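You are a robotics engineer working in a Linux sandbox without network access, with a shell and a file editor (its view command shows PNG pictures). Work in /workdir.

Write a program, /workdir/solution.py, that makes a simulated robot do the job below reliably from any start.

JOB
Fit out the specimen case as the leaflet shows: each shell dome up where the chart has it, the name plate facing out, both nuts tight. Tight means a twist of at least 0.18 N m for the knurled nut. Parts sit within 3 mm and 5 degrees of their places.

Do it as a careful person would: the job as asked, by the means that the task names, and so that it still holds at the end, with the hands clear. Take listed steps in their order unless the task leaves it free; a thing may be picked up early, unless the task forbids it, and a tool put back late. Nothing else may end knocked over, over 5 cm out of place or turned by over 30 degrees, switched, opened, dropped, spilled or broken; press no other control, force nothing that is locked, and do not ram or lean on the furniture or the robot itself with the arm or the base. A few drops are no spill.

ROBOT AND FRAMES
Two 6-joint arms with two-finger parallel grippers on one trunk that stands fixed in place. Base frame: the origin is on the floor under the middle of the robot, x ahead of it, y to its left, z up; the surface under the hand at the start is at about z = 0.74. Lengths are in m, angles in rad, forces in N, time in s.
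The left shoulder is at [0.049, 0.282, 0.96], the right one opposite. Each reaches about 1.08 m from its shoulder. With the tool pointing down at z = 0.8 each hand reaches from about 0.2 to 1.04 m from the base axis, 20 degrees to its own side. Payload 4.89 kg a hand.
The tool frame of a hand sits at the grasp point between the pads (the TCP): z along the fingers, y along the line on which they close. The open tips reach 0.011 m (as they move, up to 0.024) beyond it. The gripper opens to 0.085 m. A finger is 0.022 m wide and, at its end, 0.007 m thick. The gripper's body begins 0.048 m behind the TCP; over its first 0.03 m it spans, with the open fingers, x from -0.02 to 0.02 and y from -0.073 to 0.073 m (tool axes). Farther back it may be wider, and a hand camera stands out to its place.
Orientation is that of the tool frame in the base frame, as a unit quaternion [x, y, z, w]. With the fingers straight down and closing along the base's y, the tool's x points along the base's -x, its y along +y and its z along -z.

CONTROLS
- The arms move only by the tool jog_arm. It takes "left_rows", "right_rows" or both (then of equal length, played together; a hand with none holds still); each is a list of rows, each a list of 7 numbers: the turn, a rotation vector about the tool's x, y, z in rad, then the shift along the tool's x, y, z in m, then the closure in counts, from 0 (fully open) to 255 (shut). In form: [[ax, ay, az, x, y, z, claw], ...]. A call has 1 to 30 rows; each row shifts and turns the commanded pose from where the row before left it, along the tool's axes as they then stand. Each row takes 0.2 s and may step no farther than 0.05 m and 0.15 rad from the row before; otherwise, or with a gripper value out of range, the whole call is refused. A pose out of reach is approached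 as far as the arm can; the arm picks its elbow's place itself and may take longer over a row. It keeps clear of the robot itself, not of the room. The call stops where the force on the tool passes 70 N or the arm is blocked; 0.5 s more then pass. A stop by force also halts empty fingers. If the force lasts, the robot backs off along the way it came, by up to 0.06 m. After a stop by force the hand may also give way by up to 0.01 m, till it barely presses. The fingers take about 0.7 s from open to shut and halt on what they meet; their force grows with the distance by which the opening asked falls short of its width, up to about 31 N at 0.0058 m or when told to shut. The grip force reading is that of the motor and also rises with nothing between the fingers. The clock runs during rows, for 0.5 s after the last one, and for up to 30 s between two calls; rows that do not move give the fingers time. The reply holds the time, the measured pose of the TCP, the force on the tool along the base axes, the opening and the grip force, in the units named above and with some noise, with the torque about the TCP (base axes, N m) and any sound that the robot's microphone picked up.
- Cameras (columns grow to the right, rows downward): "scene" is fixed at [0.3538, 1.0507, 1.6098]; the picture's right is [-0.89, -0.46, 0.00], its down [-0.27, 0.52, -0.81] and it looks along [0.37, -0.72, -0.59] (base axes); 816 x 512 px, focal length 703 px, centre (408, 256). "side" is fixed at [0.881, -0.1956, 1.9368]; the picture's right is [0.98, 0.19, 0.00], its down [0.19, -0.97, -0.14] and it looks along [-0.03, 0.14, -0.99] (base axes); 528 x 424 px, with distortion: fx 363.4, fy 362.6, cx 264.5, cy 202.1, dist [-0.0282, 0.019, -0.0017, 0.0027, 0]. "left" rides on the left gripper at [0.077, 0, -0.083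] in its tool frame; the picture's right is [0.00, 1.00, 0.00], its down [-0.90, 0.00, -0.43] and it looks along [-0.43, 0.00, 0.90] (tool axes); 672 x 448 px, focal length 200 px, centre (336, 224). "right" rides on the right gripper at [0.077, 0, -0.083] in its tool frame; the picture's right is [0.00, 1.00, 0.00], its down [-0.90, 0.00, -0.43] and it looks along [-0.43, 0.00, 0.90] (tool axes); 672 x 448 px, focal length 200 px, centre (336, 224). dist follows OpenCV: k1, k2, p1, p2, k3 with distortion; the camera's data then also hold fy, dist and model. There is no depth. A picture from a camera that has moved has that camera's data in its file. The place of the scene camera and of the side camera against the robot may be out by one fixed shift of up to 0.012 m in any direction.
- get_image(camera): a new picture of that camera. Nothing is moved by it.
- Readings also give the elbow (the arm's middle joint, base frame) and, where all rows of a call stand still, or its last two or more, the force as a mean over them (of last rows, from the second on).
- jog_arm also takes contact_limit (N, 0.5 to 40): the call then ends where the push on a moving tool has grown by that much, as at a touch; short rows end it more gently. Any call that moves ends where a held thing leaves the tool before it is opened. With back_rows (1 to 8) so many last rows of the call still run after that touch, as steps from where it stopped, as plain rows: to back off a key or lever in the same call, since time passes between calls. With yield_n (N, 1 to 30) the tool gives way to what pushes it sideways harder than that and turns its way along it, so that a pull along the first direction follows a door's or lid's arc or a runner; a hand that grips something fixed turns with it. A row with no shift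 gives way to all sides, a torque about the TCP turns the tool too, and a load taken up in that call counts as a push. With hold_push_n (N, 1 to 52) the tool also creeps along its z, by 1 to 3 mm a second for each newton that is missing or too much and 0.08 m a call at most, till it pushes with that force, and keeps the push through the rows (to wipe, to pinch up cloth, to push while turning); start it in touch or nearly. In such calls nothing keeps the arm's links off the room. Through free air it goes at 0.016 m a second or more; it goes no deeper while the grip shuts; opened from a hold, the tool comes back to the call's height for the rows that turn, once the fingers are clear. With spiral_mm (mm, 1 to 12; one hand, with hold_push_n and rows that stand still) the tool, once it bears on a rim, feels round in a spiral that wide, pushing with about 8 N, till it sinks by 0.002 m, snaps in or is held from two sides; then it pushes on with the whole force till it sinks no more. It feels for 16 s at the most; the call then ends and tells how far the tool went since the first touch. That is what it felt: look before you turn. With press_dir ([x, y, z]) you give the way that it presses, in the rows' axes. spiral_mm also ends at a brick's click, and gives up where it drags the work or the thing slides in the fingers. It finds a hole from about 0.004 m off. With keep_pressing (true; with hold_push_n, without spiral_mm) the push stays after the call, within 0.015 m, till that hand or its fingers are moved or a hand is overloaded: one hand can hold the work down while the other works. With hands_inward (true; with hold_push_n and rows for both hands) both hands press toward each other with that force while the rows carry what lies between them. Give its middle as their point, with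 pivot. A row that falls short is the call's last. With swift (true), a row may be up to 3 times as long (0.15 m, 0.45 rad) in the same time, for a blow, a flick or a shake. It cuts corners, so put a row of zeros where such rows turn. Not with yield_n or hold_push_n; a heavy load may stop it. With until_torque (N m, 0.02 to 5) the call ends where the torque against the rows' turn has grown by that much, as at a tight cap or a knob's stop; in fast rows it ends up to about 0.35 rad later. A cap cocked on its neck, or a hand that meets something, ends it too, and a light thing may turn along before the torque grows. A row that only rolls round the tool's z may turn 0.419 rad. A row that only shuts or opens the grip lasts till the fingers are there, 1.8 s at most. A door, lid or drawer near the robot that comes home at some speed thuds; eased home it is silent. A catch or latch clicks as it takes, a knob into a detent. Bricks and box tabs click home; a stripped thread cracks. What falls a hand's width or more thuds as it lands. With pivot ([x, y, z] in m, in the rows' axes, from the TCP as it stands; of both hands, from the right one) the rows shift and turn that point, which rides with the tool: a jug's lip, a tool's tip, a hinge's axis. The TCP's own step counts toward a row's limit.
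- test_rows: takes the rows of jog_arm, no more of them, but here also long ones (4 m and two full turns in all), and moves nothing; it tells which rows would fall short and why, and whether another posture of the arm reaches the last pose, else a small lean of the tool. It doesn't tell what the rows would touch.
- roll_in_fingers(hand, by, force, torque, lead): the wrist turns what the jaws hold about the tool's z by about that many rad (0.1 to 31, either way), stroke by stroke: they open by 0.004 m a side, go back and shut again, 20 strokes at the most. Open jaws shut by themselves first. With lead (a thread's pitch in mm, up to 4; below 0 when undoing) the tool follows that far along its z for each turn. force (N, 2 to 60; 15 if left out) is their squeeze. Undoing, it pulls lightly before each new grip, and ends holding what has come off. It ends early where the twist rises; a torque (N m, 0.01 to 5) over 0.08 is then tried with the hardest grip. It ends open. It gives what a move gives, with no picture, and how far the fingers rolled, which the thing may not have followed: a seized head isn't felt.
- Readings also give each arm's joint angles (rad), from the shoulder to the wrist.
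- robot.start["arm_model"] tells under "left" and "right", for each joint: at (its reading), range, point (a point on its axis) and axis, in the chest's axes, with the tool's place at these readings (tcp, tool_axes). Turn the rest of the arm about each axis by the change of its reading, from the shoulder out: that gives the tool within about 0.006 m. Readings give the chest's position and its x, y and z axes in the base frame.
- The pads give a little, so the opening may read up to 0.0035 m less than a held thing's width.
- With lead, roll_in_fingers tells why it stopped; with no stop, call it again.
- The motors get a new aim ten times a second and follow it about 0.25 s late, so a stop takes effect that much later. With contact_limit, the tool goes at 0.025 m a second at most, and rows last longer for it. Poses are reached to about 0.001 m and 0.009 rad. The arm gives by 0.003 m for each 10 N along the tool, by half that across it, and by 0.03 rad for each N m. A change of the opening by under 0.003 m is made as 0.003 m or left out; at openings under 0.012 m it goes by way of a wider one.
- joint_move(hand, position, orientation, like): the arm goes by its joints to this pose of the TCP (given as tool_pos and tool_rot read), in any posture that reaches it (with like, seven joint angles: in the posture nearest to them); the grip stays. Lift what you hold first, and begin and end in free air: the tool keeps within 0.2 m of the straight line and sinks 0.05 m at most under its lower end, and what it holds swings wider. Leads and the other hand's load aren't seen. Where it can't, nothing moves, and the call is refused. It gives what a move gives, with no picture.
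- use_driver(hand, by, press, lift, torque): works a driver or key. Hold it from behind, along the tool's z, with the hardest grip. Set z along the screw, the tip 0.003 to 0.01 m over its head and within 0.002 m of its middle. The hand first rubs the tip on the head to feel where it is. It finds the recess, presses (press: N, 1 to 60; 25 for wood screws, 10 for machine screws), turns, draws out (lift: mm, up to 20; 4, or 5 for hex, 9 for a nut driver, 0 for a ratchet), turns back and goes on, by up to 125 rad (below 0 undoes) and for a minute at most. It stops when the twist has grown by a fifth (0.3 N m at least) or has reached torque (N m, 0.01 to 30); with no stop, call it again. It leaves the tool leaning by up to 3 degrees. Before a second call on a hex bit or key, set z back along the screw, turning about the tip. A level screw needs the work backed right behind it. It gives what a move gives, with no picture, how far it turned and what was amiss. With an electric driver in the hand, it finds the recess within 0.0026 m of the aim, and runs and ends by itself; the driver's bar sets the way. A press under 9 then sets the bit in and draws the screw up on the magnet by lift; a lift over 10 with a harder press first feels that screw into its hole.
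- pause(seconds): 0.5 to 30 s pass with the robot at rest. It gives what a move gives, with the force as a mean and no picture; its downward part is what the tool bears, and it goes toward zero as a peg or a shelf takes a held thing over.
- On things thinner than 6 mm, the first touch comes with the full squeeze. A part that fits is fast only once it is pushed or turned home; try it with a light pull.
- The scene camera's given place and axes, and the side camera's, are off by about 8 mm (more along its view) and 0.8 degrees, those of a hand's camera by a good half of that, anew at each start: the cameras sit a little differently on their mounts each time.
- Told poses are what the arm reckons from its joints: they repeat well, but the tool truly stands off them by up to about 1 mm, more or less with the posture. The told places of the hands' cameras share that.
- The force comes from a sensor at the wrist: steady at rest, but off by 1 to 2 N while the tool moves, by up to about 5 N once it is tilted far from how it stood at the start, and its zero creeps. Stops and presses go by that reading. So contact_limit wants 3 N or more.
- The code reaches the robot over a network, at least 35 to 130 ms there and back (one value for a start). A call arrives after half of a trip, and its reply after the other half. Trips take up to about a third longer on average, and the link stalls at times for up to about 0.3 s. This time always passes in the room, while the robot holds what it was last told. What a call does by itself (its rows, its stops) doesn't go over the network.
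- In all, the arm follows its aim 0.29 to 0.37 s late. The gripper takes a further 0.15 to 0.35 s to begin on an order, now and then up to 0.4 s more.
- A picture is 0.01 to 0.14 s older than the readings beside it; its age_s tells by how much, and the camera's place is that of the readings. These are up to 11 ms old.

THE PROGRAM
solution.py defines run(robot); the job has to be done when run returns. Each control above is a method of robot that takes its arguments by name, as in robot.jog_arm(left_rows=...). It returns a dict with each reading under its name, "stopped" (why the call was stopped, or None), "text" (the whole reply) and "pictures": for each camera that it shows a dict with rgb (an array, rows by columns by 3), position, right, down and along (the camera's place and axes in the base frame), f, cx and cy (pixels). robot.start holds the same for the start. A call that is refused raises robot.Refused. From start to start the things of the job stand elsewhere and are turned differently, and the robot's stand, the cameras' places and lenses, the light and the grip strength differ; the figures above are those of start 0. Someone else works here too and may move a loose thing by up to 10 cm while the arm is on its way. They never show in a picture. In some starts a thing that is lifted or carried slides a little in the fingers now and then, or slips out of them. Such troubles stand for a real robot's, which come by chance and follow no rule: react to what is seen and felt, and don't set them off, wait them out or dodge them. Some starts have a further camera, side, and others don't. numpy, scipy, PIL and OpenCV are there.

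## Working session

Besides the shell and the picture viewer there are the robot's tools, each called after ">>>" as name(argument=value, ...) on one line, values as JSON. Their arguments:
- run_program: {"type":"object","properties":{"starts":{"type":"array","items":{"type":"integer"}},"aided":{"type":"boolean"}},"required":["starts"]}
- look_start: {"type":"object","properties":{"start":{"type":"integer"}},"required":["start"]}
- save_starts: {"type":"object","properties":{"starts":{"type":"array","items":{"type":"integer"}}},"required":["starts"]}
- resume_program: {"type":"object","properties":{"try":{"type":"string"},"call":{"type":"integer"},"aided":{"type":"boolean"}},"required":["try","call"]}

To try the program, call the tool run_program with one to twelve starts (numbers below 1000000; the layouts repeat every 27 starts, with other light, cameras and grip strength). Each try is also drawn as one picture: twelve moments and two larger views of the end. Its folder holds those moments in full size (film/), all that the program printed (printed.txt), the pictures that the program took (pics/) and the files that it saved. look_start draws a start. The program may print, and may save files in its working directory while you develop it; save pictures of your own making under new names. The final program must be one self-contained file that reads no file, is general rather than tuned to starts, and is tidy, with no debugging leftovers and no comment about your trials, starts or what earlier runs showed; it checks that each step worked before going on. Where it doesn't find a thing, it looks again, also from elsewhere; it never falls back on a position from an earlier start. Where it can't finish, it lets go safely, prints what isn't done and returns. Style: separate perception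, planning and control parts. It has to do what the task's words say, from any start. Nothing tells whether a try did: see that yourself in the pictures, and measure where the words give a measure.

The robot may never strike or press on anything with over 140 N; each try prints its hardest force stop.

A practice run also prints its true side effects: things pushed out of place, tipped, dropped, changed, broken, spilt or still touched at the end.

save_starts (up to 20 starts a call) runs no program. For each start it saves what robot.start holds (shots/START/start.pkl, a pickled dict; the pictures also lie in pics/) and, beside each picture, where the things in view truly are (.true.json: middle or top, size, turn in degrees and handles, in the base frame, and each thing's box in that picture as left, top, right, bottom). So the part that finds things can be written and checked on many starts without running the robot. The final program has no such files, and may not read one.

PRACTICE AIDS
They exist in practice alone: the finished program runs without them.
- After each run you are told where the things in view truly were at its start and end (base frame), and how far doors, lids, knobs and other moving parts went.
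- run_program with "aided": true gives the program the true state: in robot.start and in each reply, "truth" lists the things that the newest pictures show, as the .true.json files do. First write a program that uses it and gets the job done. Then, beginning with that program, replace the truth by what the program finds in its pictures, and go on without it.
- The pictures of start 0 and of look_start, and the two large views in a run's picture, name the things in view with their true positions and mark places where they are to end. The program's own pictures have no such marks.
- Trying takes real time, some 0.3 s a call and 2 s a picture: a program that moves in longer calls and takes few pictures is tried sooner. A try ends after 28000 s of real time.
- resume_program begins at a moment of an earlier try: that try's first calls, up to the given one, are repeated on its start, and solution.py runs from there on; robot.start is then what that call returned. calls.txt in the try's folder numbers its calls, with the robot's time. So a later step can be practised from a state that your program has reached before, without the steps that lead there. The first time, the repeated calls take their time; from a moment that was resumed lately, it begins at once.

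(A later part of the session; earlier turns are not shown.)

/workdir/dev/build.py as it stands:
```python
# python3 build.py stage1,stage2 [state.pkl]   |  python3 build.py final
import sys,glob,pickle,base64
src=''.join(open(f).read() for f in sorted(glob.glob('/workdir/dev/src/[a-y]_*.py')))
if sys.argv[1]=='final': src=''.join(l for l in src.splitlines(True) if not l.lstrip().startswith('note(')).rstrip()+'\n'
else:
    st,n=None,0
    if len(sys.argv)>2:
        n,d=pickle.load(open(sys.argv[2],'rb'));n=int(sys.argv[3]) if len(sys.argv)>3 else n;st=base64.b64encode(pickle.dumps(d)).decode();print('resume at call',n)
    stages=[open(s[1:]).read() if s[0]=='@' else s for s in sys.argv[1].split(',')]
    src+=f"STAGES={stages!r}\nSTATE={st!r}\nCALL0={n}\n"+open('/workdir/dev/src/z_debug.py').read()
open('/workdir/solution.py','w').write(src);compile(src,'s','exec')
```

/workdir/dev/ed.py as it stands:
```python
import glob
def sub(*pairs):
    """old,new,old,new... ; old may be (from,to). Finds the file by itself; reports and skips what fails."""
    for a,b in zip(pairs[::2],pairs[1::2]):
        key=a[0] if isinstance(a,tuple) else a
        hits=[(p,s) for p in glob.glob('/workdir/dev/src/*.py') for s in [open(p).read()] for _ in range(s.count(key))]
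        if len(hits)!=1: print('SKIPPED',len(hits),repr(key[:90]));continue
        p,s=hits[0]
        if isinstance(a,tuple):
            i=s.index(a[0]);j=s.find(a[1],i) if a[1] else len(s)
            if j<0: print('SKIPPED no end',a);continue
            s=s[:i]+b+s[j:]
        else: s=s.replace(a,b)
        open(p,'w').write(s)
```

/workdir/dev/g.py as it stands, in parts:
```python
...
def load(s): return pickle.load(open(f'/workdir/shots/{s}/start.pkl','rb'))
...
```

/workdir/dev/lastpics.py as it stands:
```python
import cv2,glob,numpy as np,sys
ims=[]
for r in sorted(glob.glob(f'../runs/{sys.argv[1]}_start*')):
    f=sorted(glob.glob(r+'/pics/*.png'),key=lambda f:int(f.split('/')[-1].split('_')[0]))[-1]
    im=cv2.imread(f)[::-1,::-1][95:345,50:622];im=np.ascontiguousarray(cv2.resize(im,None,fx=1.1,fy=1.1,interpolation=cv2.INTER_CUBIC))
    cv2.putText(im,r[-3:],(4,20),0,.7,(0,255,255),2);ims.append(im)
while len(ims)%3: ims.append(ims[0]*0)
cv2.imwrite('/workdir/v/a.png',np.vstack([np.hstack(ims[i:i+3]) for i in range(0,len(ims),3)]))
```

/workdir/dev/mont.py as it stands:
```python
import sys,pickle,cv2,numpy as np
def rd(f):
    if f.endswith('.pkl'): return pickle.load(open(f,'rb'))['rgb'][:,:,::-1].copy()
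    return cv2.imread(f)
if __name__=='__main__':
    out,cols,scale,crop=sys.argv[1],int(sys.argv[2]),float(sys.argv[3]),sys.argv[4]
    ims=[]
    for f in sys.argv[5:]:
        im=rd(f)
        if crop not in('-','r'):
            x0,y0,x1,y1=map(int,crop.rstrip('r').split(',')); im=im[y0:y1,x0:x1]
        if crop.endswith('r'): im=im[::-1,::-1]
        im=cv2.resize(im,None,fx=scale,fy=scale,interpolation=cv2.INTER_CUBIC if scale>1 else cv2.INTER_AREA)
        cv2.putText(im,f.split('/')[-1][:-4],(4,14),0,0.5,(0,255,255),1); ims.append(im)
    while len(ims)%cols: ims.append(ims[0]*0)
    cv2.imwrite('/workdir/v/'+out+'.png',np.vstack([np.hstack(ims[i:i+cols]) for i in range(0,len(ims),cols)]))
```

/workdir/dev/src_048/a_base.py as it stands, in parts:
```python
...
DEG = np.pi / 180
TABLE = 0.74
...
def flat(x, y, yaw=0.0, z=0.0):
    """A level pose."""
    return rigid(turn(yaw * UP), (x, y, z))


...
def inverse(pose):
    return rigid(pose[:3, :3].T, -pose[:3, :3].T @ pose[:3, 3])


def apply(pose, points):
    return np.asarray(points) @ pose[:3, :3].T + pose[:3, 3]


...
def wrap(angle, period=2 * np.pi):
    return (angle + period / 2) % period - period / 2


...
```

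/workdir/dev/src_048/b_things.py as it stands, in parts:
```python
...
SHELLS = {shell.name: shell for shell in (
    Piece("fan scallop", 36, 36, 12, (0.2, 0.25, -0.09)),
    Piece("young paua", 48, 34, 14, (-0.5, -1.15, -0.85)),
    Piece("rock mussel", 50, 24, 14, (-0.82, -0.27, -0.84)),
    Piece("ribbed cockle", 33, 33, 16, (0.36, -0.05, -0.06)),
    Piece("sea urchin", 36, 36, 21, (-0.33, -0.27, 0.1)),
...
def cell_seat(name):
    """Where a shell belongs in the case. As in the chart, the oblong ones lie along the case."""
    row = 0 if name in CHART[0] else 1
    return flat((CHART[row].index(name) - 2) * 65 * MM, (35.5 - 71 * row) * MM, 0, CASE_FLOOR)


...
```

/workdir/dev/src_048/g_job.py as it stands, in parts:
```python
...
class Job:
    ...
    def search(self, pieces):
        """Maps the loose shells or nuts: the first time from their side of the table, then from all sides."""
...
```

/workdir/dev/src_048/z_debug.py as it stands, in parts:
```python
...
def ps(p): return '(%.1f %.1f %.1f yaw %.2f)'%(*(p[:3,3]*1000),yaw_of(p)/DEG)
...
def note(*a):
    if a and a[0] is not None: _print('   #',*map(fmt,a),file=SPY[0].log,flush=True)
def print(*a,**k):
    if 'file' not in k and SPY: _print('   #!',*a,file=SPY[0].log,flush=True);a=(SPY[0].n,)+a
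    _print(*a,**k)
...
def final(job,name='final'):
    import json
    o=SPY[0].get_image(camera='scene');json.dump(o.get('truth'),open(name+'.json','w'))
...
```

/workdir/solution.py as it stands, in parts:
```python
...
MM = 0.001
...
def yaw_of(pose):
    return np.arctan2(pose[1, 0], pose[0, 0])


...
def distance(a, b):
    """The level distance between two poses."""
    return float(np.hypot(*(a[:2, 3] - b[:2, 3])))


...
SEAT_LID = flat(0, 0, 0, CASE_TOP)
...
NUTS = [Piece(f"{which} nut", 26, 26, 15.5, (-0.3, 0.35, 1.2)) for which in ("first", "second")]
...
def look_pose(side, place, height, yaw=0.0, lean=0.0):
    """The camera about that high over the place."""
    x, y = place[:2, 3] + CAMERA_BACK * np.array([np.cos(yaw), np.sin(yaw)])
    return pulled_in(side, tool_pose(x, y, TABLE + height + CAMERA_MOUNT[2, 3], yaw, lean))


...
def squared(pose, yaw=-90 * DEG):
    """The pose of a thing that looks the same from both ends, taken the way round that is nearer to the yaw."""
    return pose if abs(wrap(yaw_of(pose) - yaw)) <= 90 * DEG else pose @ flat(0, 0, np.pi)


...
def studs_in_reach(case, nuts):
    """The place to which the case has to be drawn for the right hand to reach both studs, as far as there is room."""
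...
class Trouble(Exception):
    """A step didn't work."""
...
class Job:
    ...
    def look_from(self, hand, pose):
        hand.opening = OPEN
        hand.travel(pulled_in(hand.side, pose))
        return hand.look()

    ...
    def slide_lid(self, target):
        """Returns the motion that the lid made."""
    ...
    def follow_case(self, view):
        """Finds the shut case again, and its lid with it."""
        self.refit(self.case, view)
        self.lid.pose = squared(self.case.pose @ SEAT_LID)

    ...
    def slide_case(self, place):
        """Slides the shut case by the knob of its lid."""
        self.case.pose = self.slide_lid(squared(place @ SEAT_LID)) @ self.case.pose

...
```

View /workdir/v/a.png

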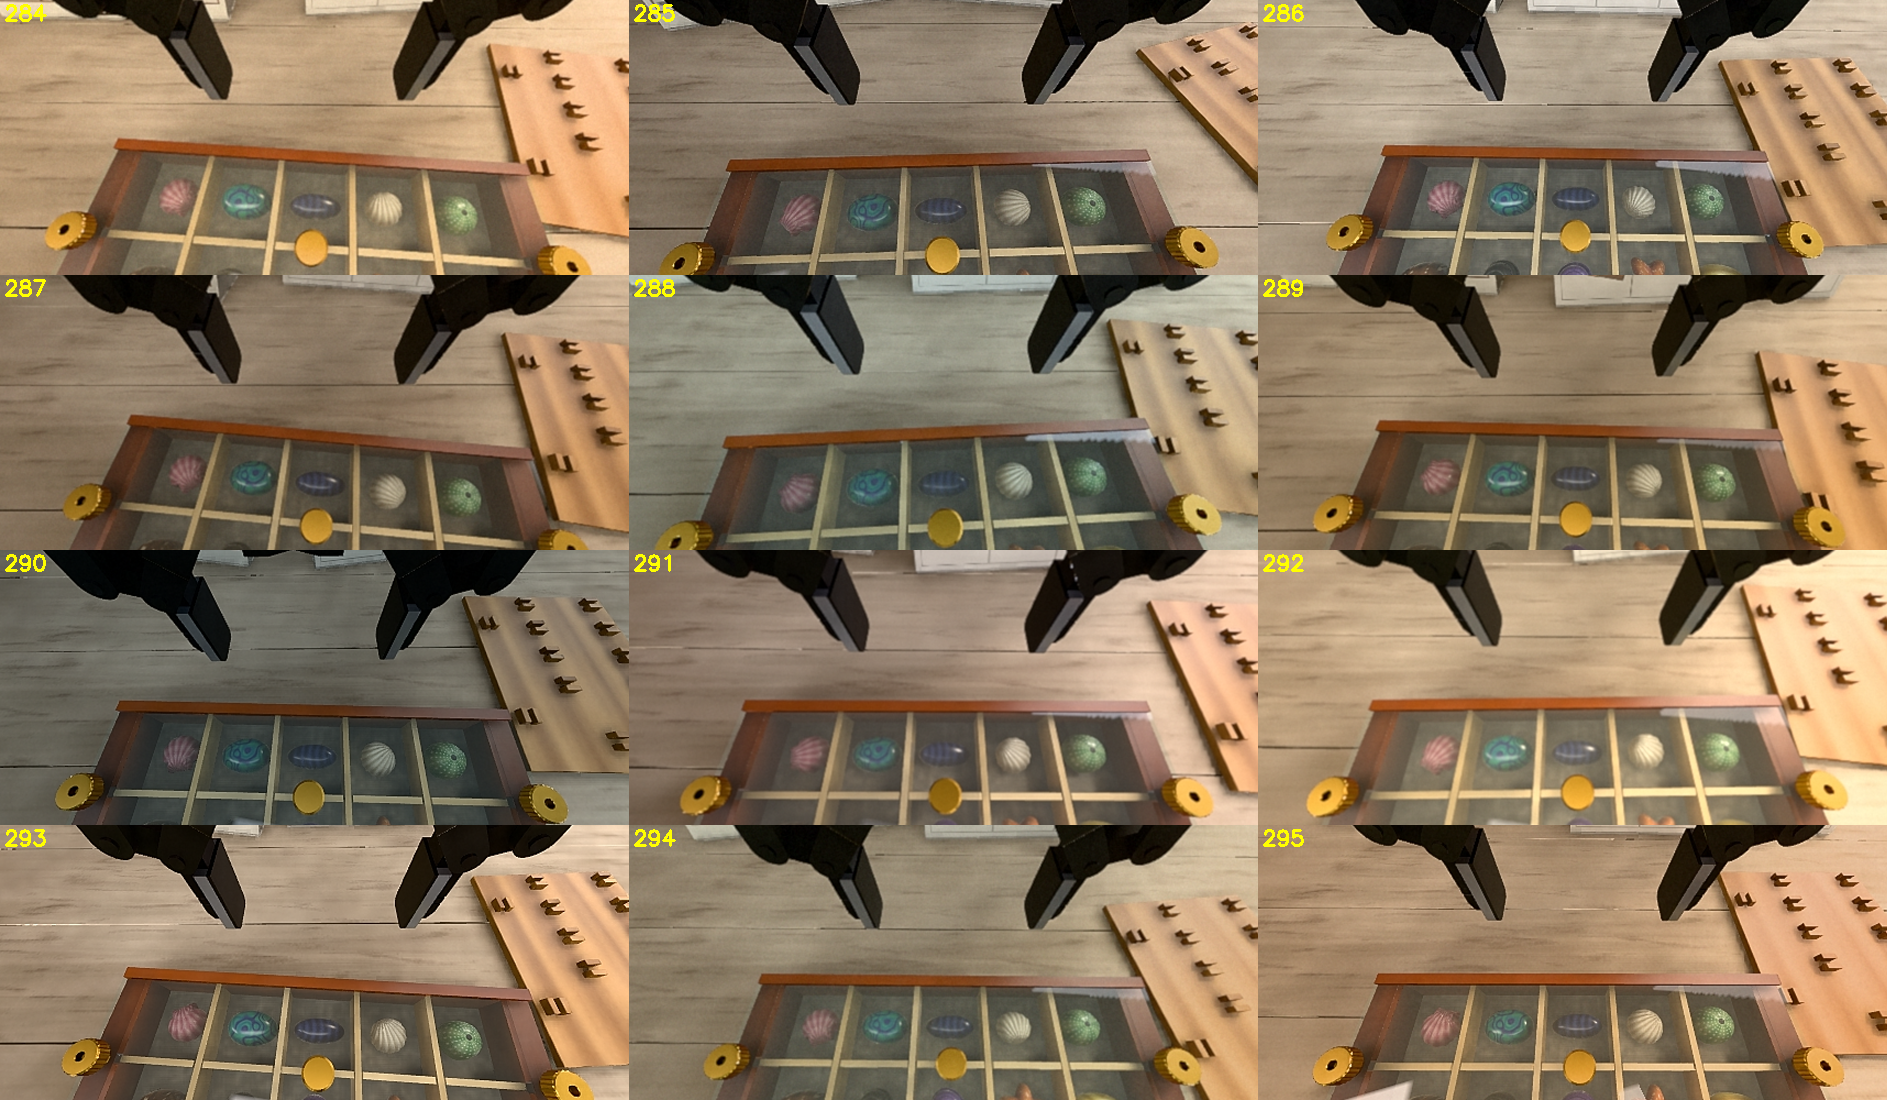

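```bash
cd /workdir/dev; sed -i 's/\[95:345,50:622\]/[int(sys.argv[2]):int(sys.argv[3]),50:622]/' lastpics.py; python3 lastpics.py 048 270 448; grep -n "roll_in\|until_torque" ../runs/048_start284/calls.txt | cut -c1-400 | head; head -3 ../runs/048_start284/calls.txt | cut -c1-300
```

```text
527:527 1108.0 s roll_in_fingers
528:528 1170.7 s roll_in_fingers
529:529 1206.6 s roll_in_fingers
548:548 1309.7 s roll_in_fingers
549:549 1372.6 s roll_in_fingers
550:550 1408.0 s roll_in_fingers
1 1.9 s jog_arm
2 4.4 s jog_arm
3 4.4 s get_image
```

View /workdir/v/a.png

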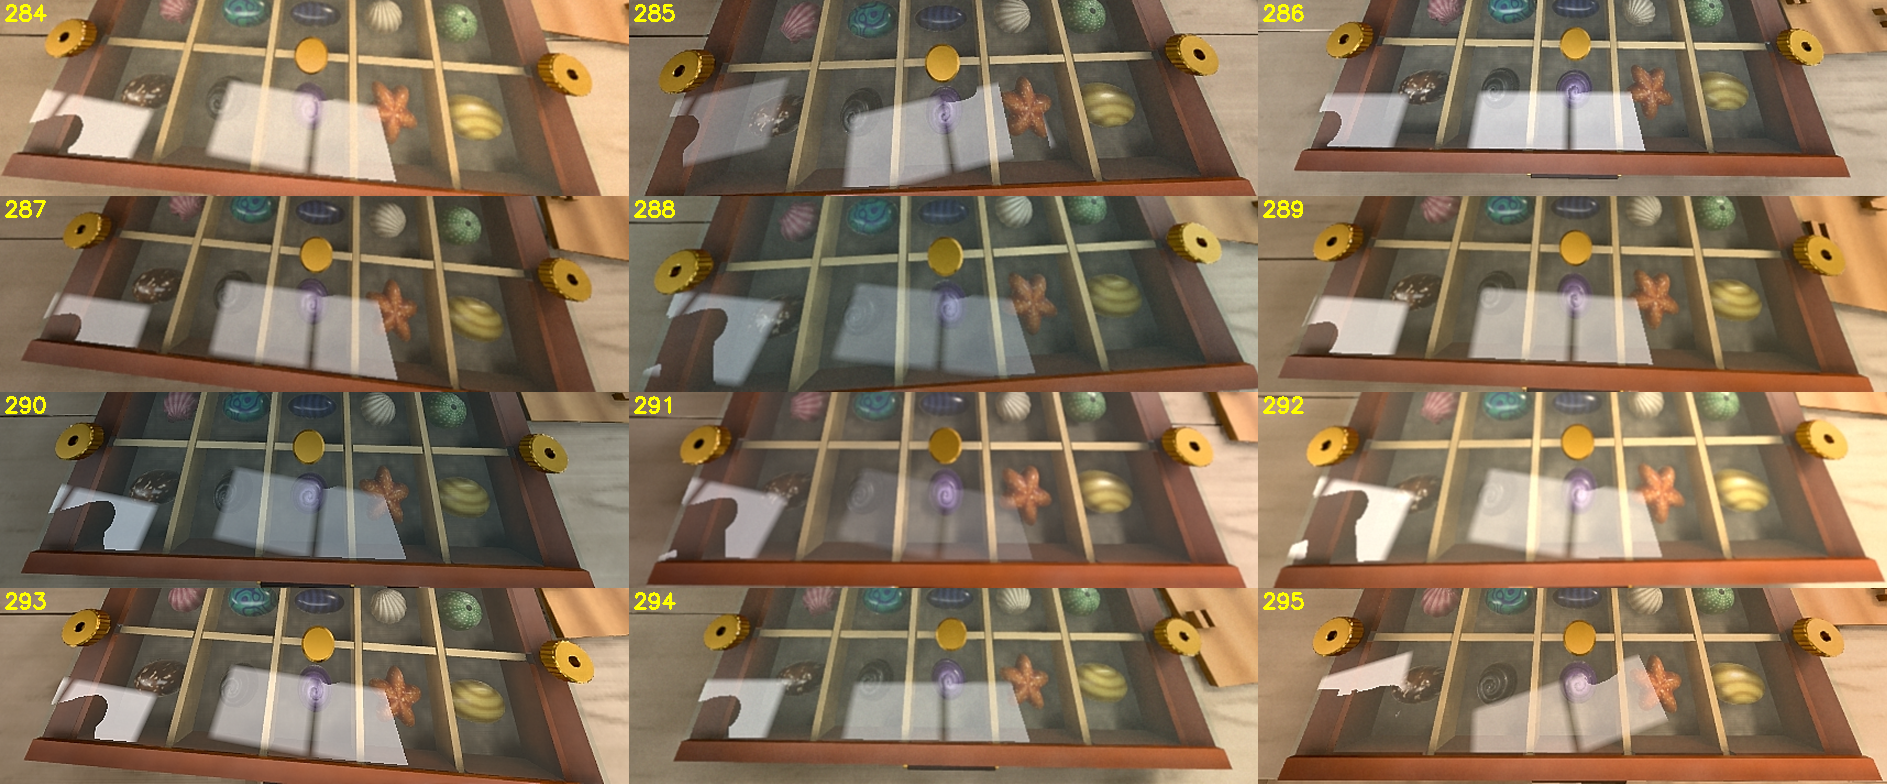

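```bash
cd /workdir/dev; cat > margin.py <<'E'
from off import *
import re
rows=[];corr=0;tot=0;first=[]
for run in sorted(glob.glob('../runs/03[5-9]*')+glob.glob('../runs/04[14]*')):
    try: T=json.load(open(run+'/open.json'))
    except Exception:
        try: T=json.load(open(run+'/final.json'))
        except Exception: continue
    if not T: continue
    sh=[t for t in T if t['name']=='short divider'];lg=[t for t in T if t['name']=='long divider'];cs=[t for t in T if t['name']=='specimen case']
    if len(sh)<4 or not lg or not cs: continue
    P=np.array(sorted([t['centre'][:2] for t in sh],key=lambda p:p[1]));mid=(P.sum(0)+lg[0]['centre'][:2])/5
    d=P[3]-P[0]+(P[2]-P[1])/3;cy=cs[0]['yaw']*DEG;C=flat(*mid,cy+wrap(np.arctan2(d[1],d[0])-cy,np.pi),TABLE)
    S={};last=None
    for l in open(run+'/log.txt'):
        m=re.search(r'# sight (\w+ \w+) 0.02 .* in case \((\S+) (\S+) \S+ yaw (\S+)\)',l)
        if m: last=(m[1],float(m[2]),float(m[3]),float(m[4]))
        m=re.search(r'DONE (placing|checking) the (.*)',l)
        if m and last and last[0]==m[2]: S.setdefault(m[2],{})[m[1]]=last[1:]
    for t in T:
        if t['name'] in S and len(S[t['name']])==2:
            seat=cell_seat(t['name'])[:2,3]*1e3;tr=apply(inverse(C),np.array(t['centre']))[:2]*1e3-seat
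            rows.append((run,t['name'],*tr,*(np.array(S[t['name']]['placing'][:2])-seat),*(np.array(S[t['name']]['checking'][:2])-seat)))
A=np.array([r[2:] for r in rows]);N=np.array([r[1] for r in rows]);print(len(A),len(set(r[0] for r in rows)))
for n in SHELLS:
    a=A[N==n]
    if len(a): print(n,len(a),'true',a[:,:2].mean(0).round(2),a[:,:2].std(0).round(2),'err1',(a[:,2:4]-a[:,:2]).mean(0).round(2),(a[:,2:4]-a[:,:2]).std(0).round(2),'err2',(a[:,4:]-a[:,:2]).mean(0).round(2),(a[:,4:]-a[:,:2]).std(0).round(2))
m=N!='cushion star';tr=np.hypot(*A[m,:2].T);me=np.hypot(*A[m,2:4].T)
print('true',np.histogram(tr,[0,1,1.5,2,2.25,2.5,2.75,3,3.5,9])[0]);print('meas',np.histogram(me,[0,1,1.5,2,2.25,2.5,2.75,3,3.5,9])[0])
for i in np.argsort(-np.hypot(*A[:,:2].T)*m)[:14]: print(rows[i][0][-12:],rows[i][1],A[i].round(1),np.hypot(*A[i].reshape(3,2).T).round(2))
E
python3 margin.py; python3 mont.py a 2 1.4 - ../runs/048_start284/film/10_1233s.png ../runs/048_start284/film/11_1448s.png ../runs/048_start284/film/00_0s.png ../runs/048_start284/film/09_1010s.png
```

```text
511 57
fan scallop 57 true [0.03 0.44] [2.01 2.7 ] err1 [ 0.25 -0.41] [1.81 2.73] err2 [ 0.24 -0.39] [1.85 2.77]
young paua 52 true [-0.33  0.58] [2.13 2.13] err1 [ 0.34 -0.47] [1.98 2.01] err2 [ 0.42 -0.43] [2.02 1.97]
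rock mussel 57 true [-0.15  0.45] [2.08 1.22] err1 [ 0.17 -0.24] [1.94 1.28] err2 [ 0.09 -0.27] [1.94 1.25]
ribbed cockle 56 true [-0.32  0.41] [2.19 0.87] err1 [ 0.32 -0.17] [1.98 0.88] err2 [ 0.   -0.43] [1.96 0.68]
sea urchin 57 true [-0.12  0.31] [2.17 0.83] err1 [ 0.09 -0.25] [1.98 0.64] err2 [ 0.02 -0.39] [1.91 0.58]
spotted cowrie 57 true [-0.09  0.49] [2.65 2.67] err1 [ 0.29 -0.49] [2.65 2.62] err2 [ 0.3  -0.48] [2.63 2.61]
turban snail 56 true [-0.32  0.66] [2.8 2.6] err1 [ 0.22 -0.44] [2.8  2.45] err2 [ 0.25 -0.48] [2.75 2.37]
violet snail 57 true [-0.15  0.72] [2.88 1.42] err1 [ 0.28 -0.3 ] [2.78 1.37] err2 [ 0.38 -0.41] [2.78 1.38]
cushion star 57 true [-0.05  0.62] [2.82 1.29] err1 [ 0.25 -0.49] [2.87 1.23] err2 [ 0.26 -0.52] [2.83 1.27]
wedge clam 5 true [-0.47  1.13] [0.86 0.71] err1 [ 0.09 -0.11] [0.71 0.54] err2 [ 0.13 -0.19] [0.52 0.41]
true [239 119  65  10   6   7   0   0   0]
meas [269 118  56   8   0   3   0   0   0]
036_start215 spotted cowrie [-19.3  19.8   0.5   0.2   0.4   0.2] [27.69  0.54  0.45]
036_start215 turban snail [-20.2  18.8   0.    0.7  -0.2   1.2] [27.57  0.7   1.22]
036_start215 fan scallop [-13.7  19.6  -0.5  -0.5  -0.2  -0.8] [23.93  0.71  0.82]
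036_start215 violet snail [-20.7   9.7  -0.1   0.1   0.   -0.2] [22.85  0.14  0.2 ]
036_start215 young paua [-14.9  14.6  -0.9   0.3  -0.5   0.5] [20.83  0.95  0.71]
036_start215 rock mussel [-14.2   8.4  -0.   -0.8   0.1  -0.6] [16.46  0.8   0.61]
036_start215 ribbed cockle [-15.3   4.3  -1.4   0.3  -1.2   0.5] [15.89  1.43  1.3 ]
036_start215 sea urchin [-15.6  -1.8  -1.    0.6  -1.6  -0.1] [15.69  1.17  1.6 ]
044_start283 violet snail [-2.7  0.  -1.5  0.2 -1.9  0.2] [2.73 1.51 1.91]
039_start251 turban snail [ 2.4 -1.3 -0.2  0.2 -0.2  0. ] [2.71 0.28 0.2 ]
044_start277 violet snail [1.8 1.9 0.9 0.9 0.8 0.7] [2.63 1.27 1.06]
038_start244 young paua [1.8 1.9 1.4 0.8 1.1 1.2] [2.58 1.61 1.63]
038_start245 turban snail [0.6 2.5 0.9 1.4 1.1 1.5] [2.57 1.66 1.86]
035_start201 young paua [0.2 2.5 0.1 2.6 0.3 2.8] [2.54 2.6  2.82]
```

View /workdir/v/a.png

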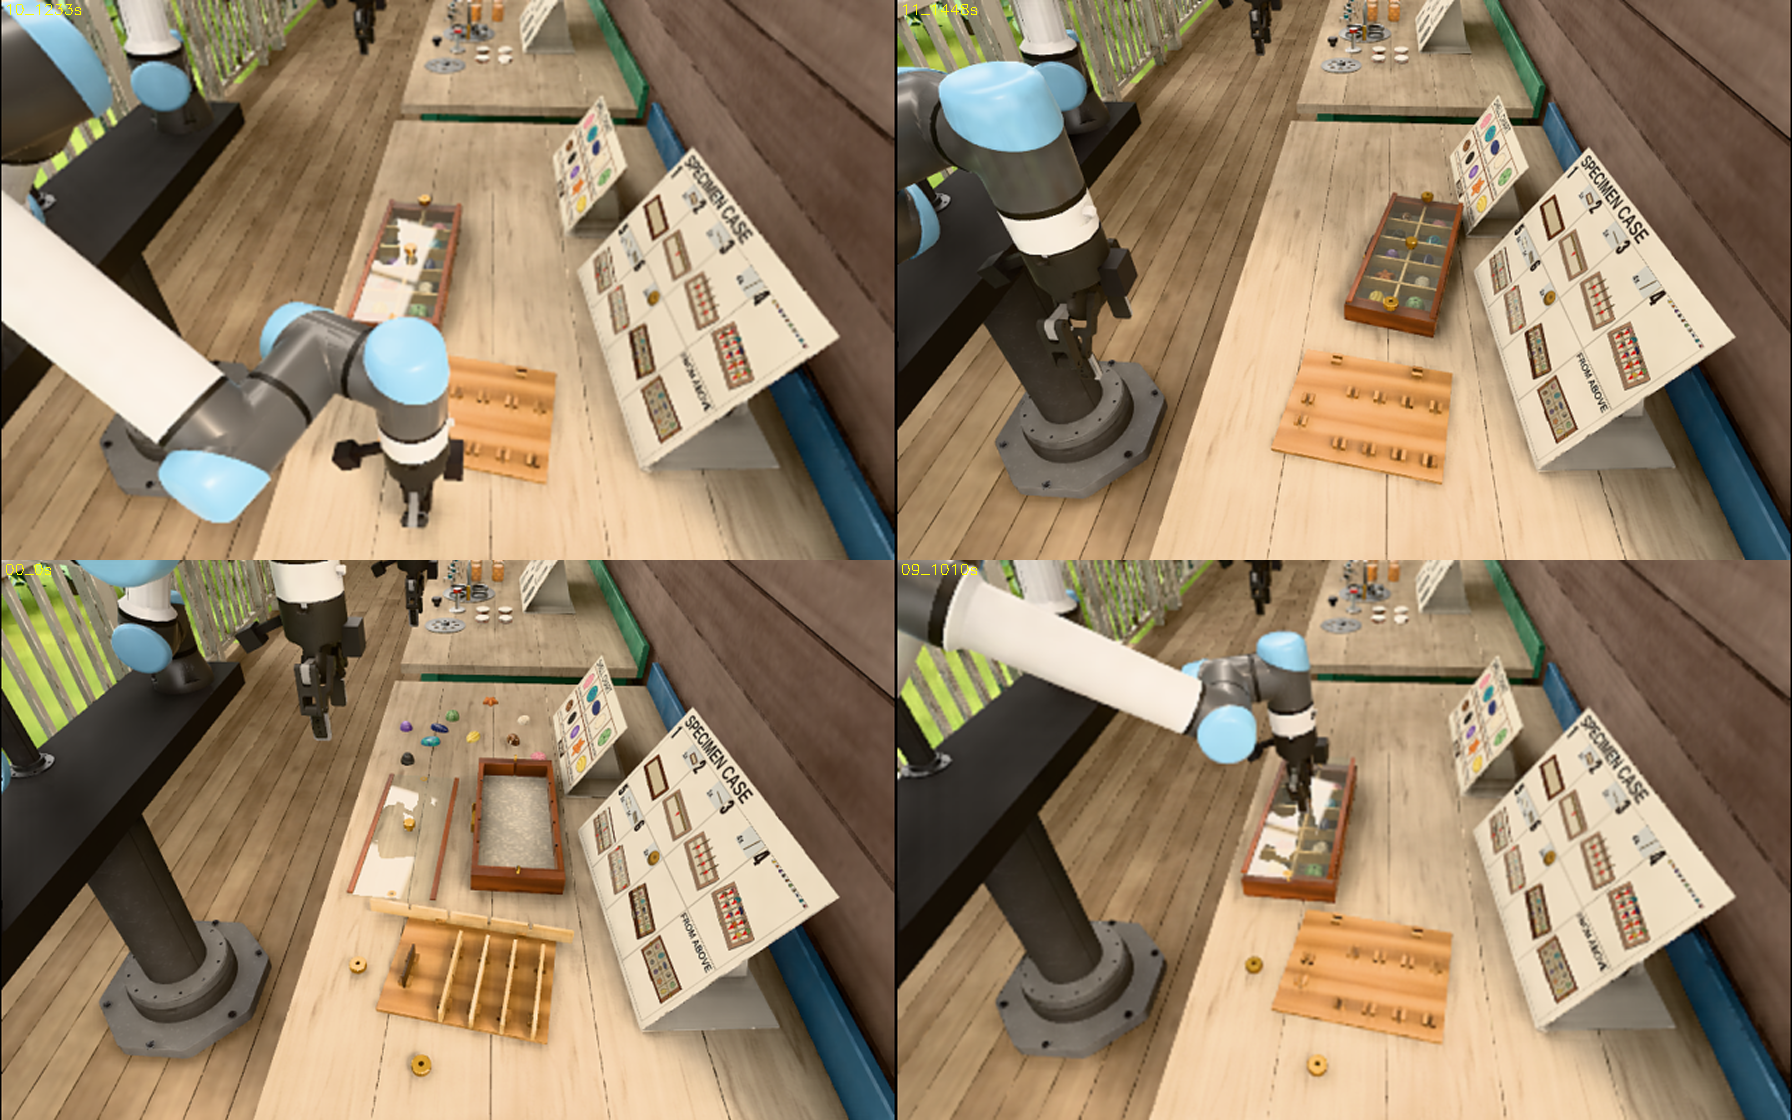

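```bash
cd /workdir/dev; python3 - <<'E'
import json,os
r='../runs/036_start215';print(os.path.exists(r+'/open.json'))
for f in ('open','final'):
    if os.path.exists(f'{r}/{f}.json'):
        print(f,[(t['name'][:9],t['centre'],t['yaw']) for t in json.load(open(f'{r}/{f}.json')) if 'divider' in t['name'] or 'case' in t['name']])
E
cat ../runs/036_start215/printed.txt | cut -c1-200 | head -20
python3 - <<'E'
from ed import sub
sub(('    def slide_case(self, place):','    # ---- The whole job'),'''    def slide_case(self, place):
        """Slides the shut case by the knob of its lid, and looks where it has come to."""
        self.case.pose = self.slide_lid(squared(place @ SEAT_LID)) @ self.case.pose
        self.follow_case(self.look_from(self.right, look_pose("right", self.case.pose, 0.24)))

    def bring_studs_near(self):
        place = studs_in_reach(self.case.pose, [self.pieces[nut] for nut in NUTS if nut in self.pieces])
        note("studs", ps(self.case.pose), ps(place))
        if distance(place, self.case.pose) > MM:
            self.slide_case(place)

    def put_case_back(self):
        self.slide_case(self.case_start)
        angle = yaw_of(inverse(self.case_start) @ self.case.pose)
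        if distance(self.case.pose, self.case_start) > 0.03 or abs(angle) > 15 * DEG:
            raise Trouble("the case is not back in its place")

''','("finished case", self.slide_case, self.case_start)','("finished case", self.put_case_back)')
E
python3 build.py final; python3 lint.py; grep -n "#" /workdir/solution.py | grep -v "=====" | cut -c1-150; awk 'length>120' /workdir/solution.py | wc -l
```

```text
True
open [('specimen ', [0.727, -0.006, 0.767], -90.0), ('long divi', [0.73, -0.005, 0.761], 90.0), ('short div', [0.729, -0.103, 0.761], 0.0), ('short div', [0.73, -0.038, 0.765], 0.0), ('short div', [0.73, 0.027, 0.764], 0.0), ('short div', [0.693, 0.001, 0.75], 103.0)]
final [('specimen ', [0.935, -0.011, 0.767], -88.0), ('long divi', [0.938, -0.011, 0.761], 92.0), ('short div', [0.941, -0.108, 0.761], 2.0), ('short div', [0.939, -0.043, 0.766], 2.0), ('short div', [0.937, 0.021, 0.766], 2.0), ('short div', [0.901, -0.006, 0.75], 105.0)]
88 short divider 1: the right hand was stopped in row 11 (right hand): the held thing left the tool; the commanded pose is now the measured one
111 short divider 1: the left hand missed its grip
187 short divider 1: the right hand was stopped in row 5 (right hand): the held thing left the tool; the commanded pose is now the measured one
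199 short divider 1: a part that is not in its place wasn't found
211 short divider 1: a part that is not in its place wasn't found
223 short divider 1: a part that is not in its place wasn't found
225 FAILED ['short divider 1']
285 placing the turban snail: the left hand missed its grip
329 placing the sea urchin: the left hand was stopped in row 28 (left hand): the held thing left the tool; the commanded pose is now the measured one
509 first nut: the right hand was stopped in row 7 (right hand): the held thing left the tool; the commanded pose is now the measured one
UNDEFINED set()
2492 lines
18:# Geometry
89:# The things of the job. Each has its frame in the middle of its underside, x along it.
179:# How the parts stand in their rack, whose x runs along the long divider. The plate's text faces its -y.
184:# Where the parts belong, in the frame of the case.
246:# The chart, as seen from the front of the case: back row, then front row.
277:# Perception
285:# Standard deviations that tell a fit what may change: three shifts, then three turns.
401:# ---- Finding things roughly: a pattern of edges and colour is slid over the top-down picture.
487:# ---- Finding things exactly: their edges are fitted to the edges in the pictures.
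697:# ---- Shells and nuts.
944:# ---- Dividers, the plate and the lid after a fall: the outline of the face that is uppermost is looked for.
1034:# Planning
1476:# Control
1622:# The job
1640:    # ---- Shared steps
1717:    # ---- Getting to know the table
1762:    # ---- The lid and the case change places, so that the hands can work upright on the case
1840:    # ---- Dividers and name plate
2036:    # ---- Shells and nuts
2308:    # ---- Lid and nuts
2408:    # ---- The whole job
0
```

```bash
cd /workdir/dev; cp -r src src_049; cp /workdir/runs/048_start284/solution.py /workdir/dev/solution_048.py
```

```text
(no output)
```

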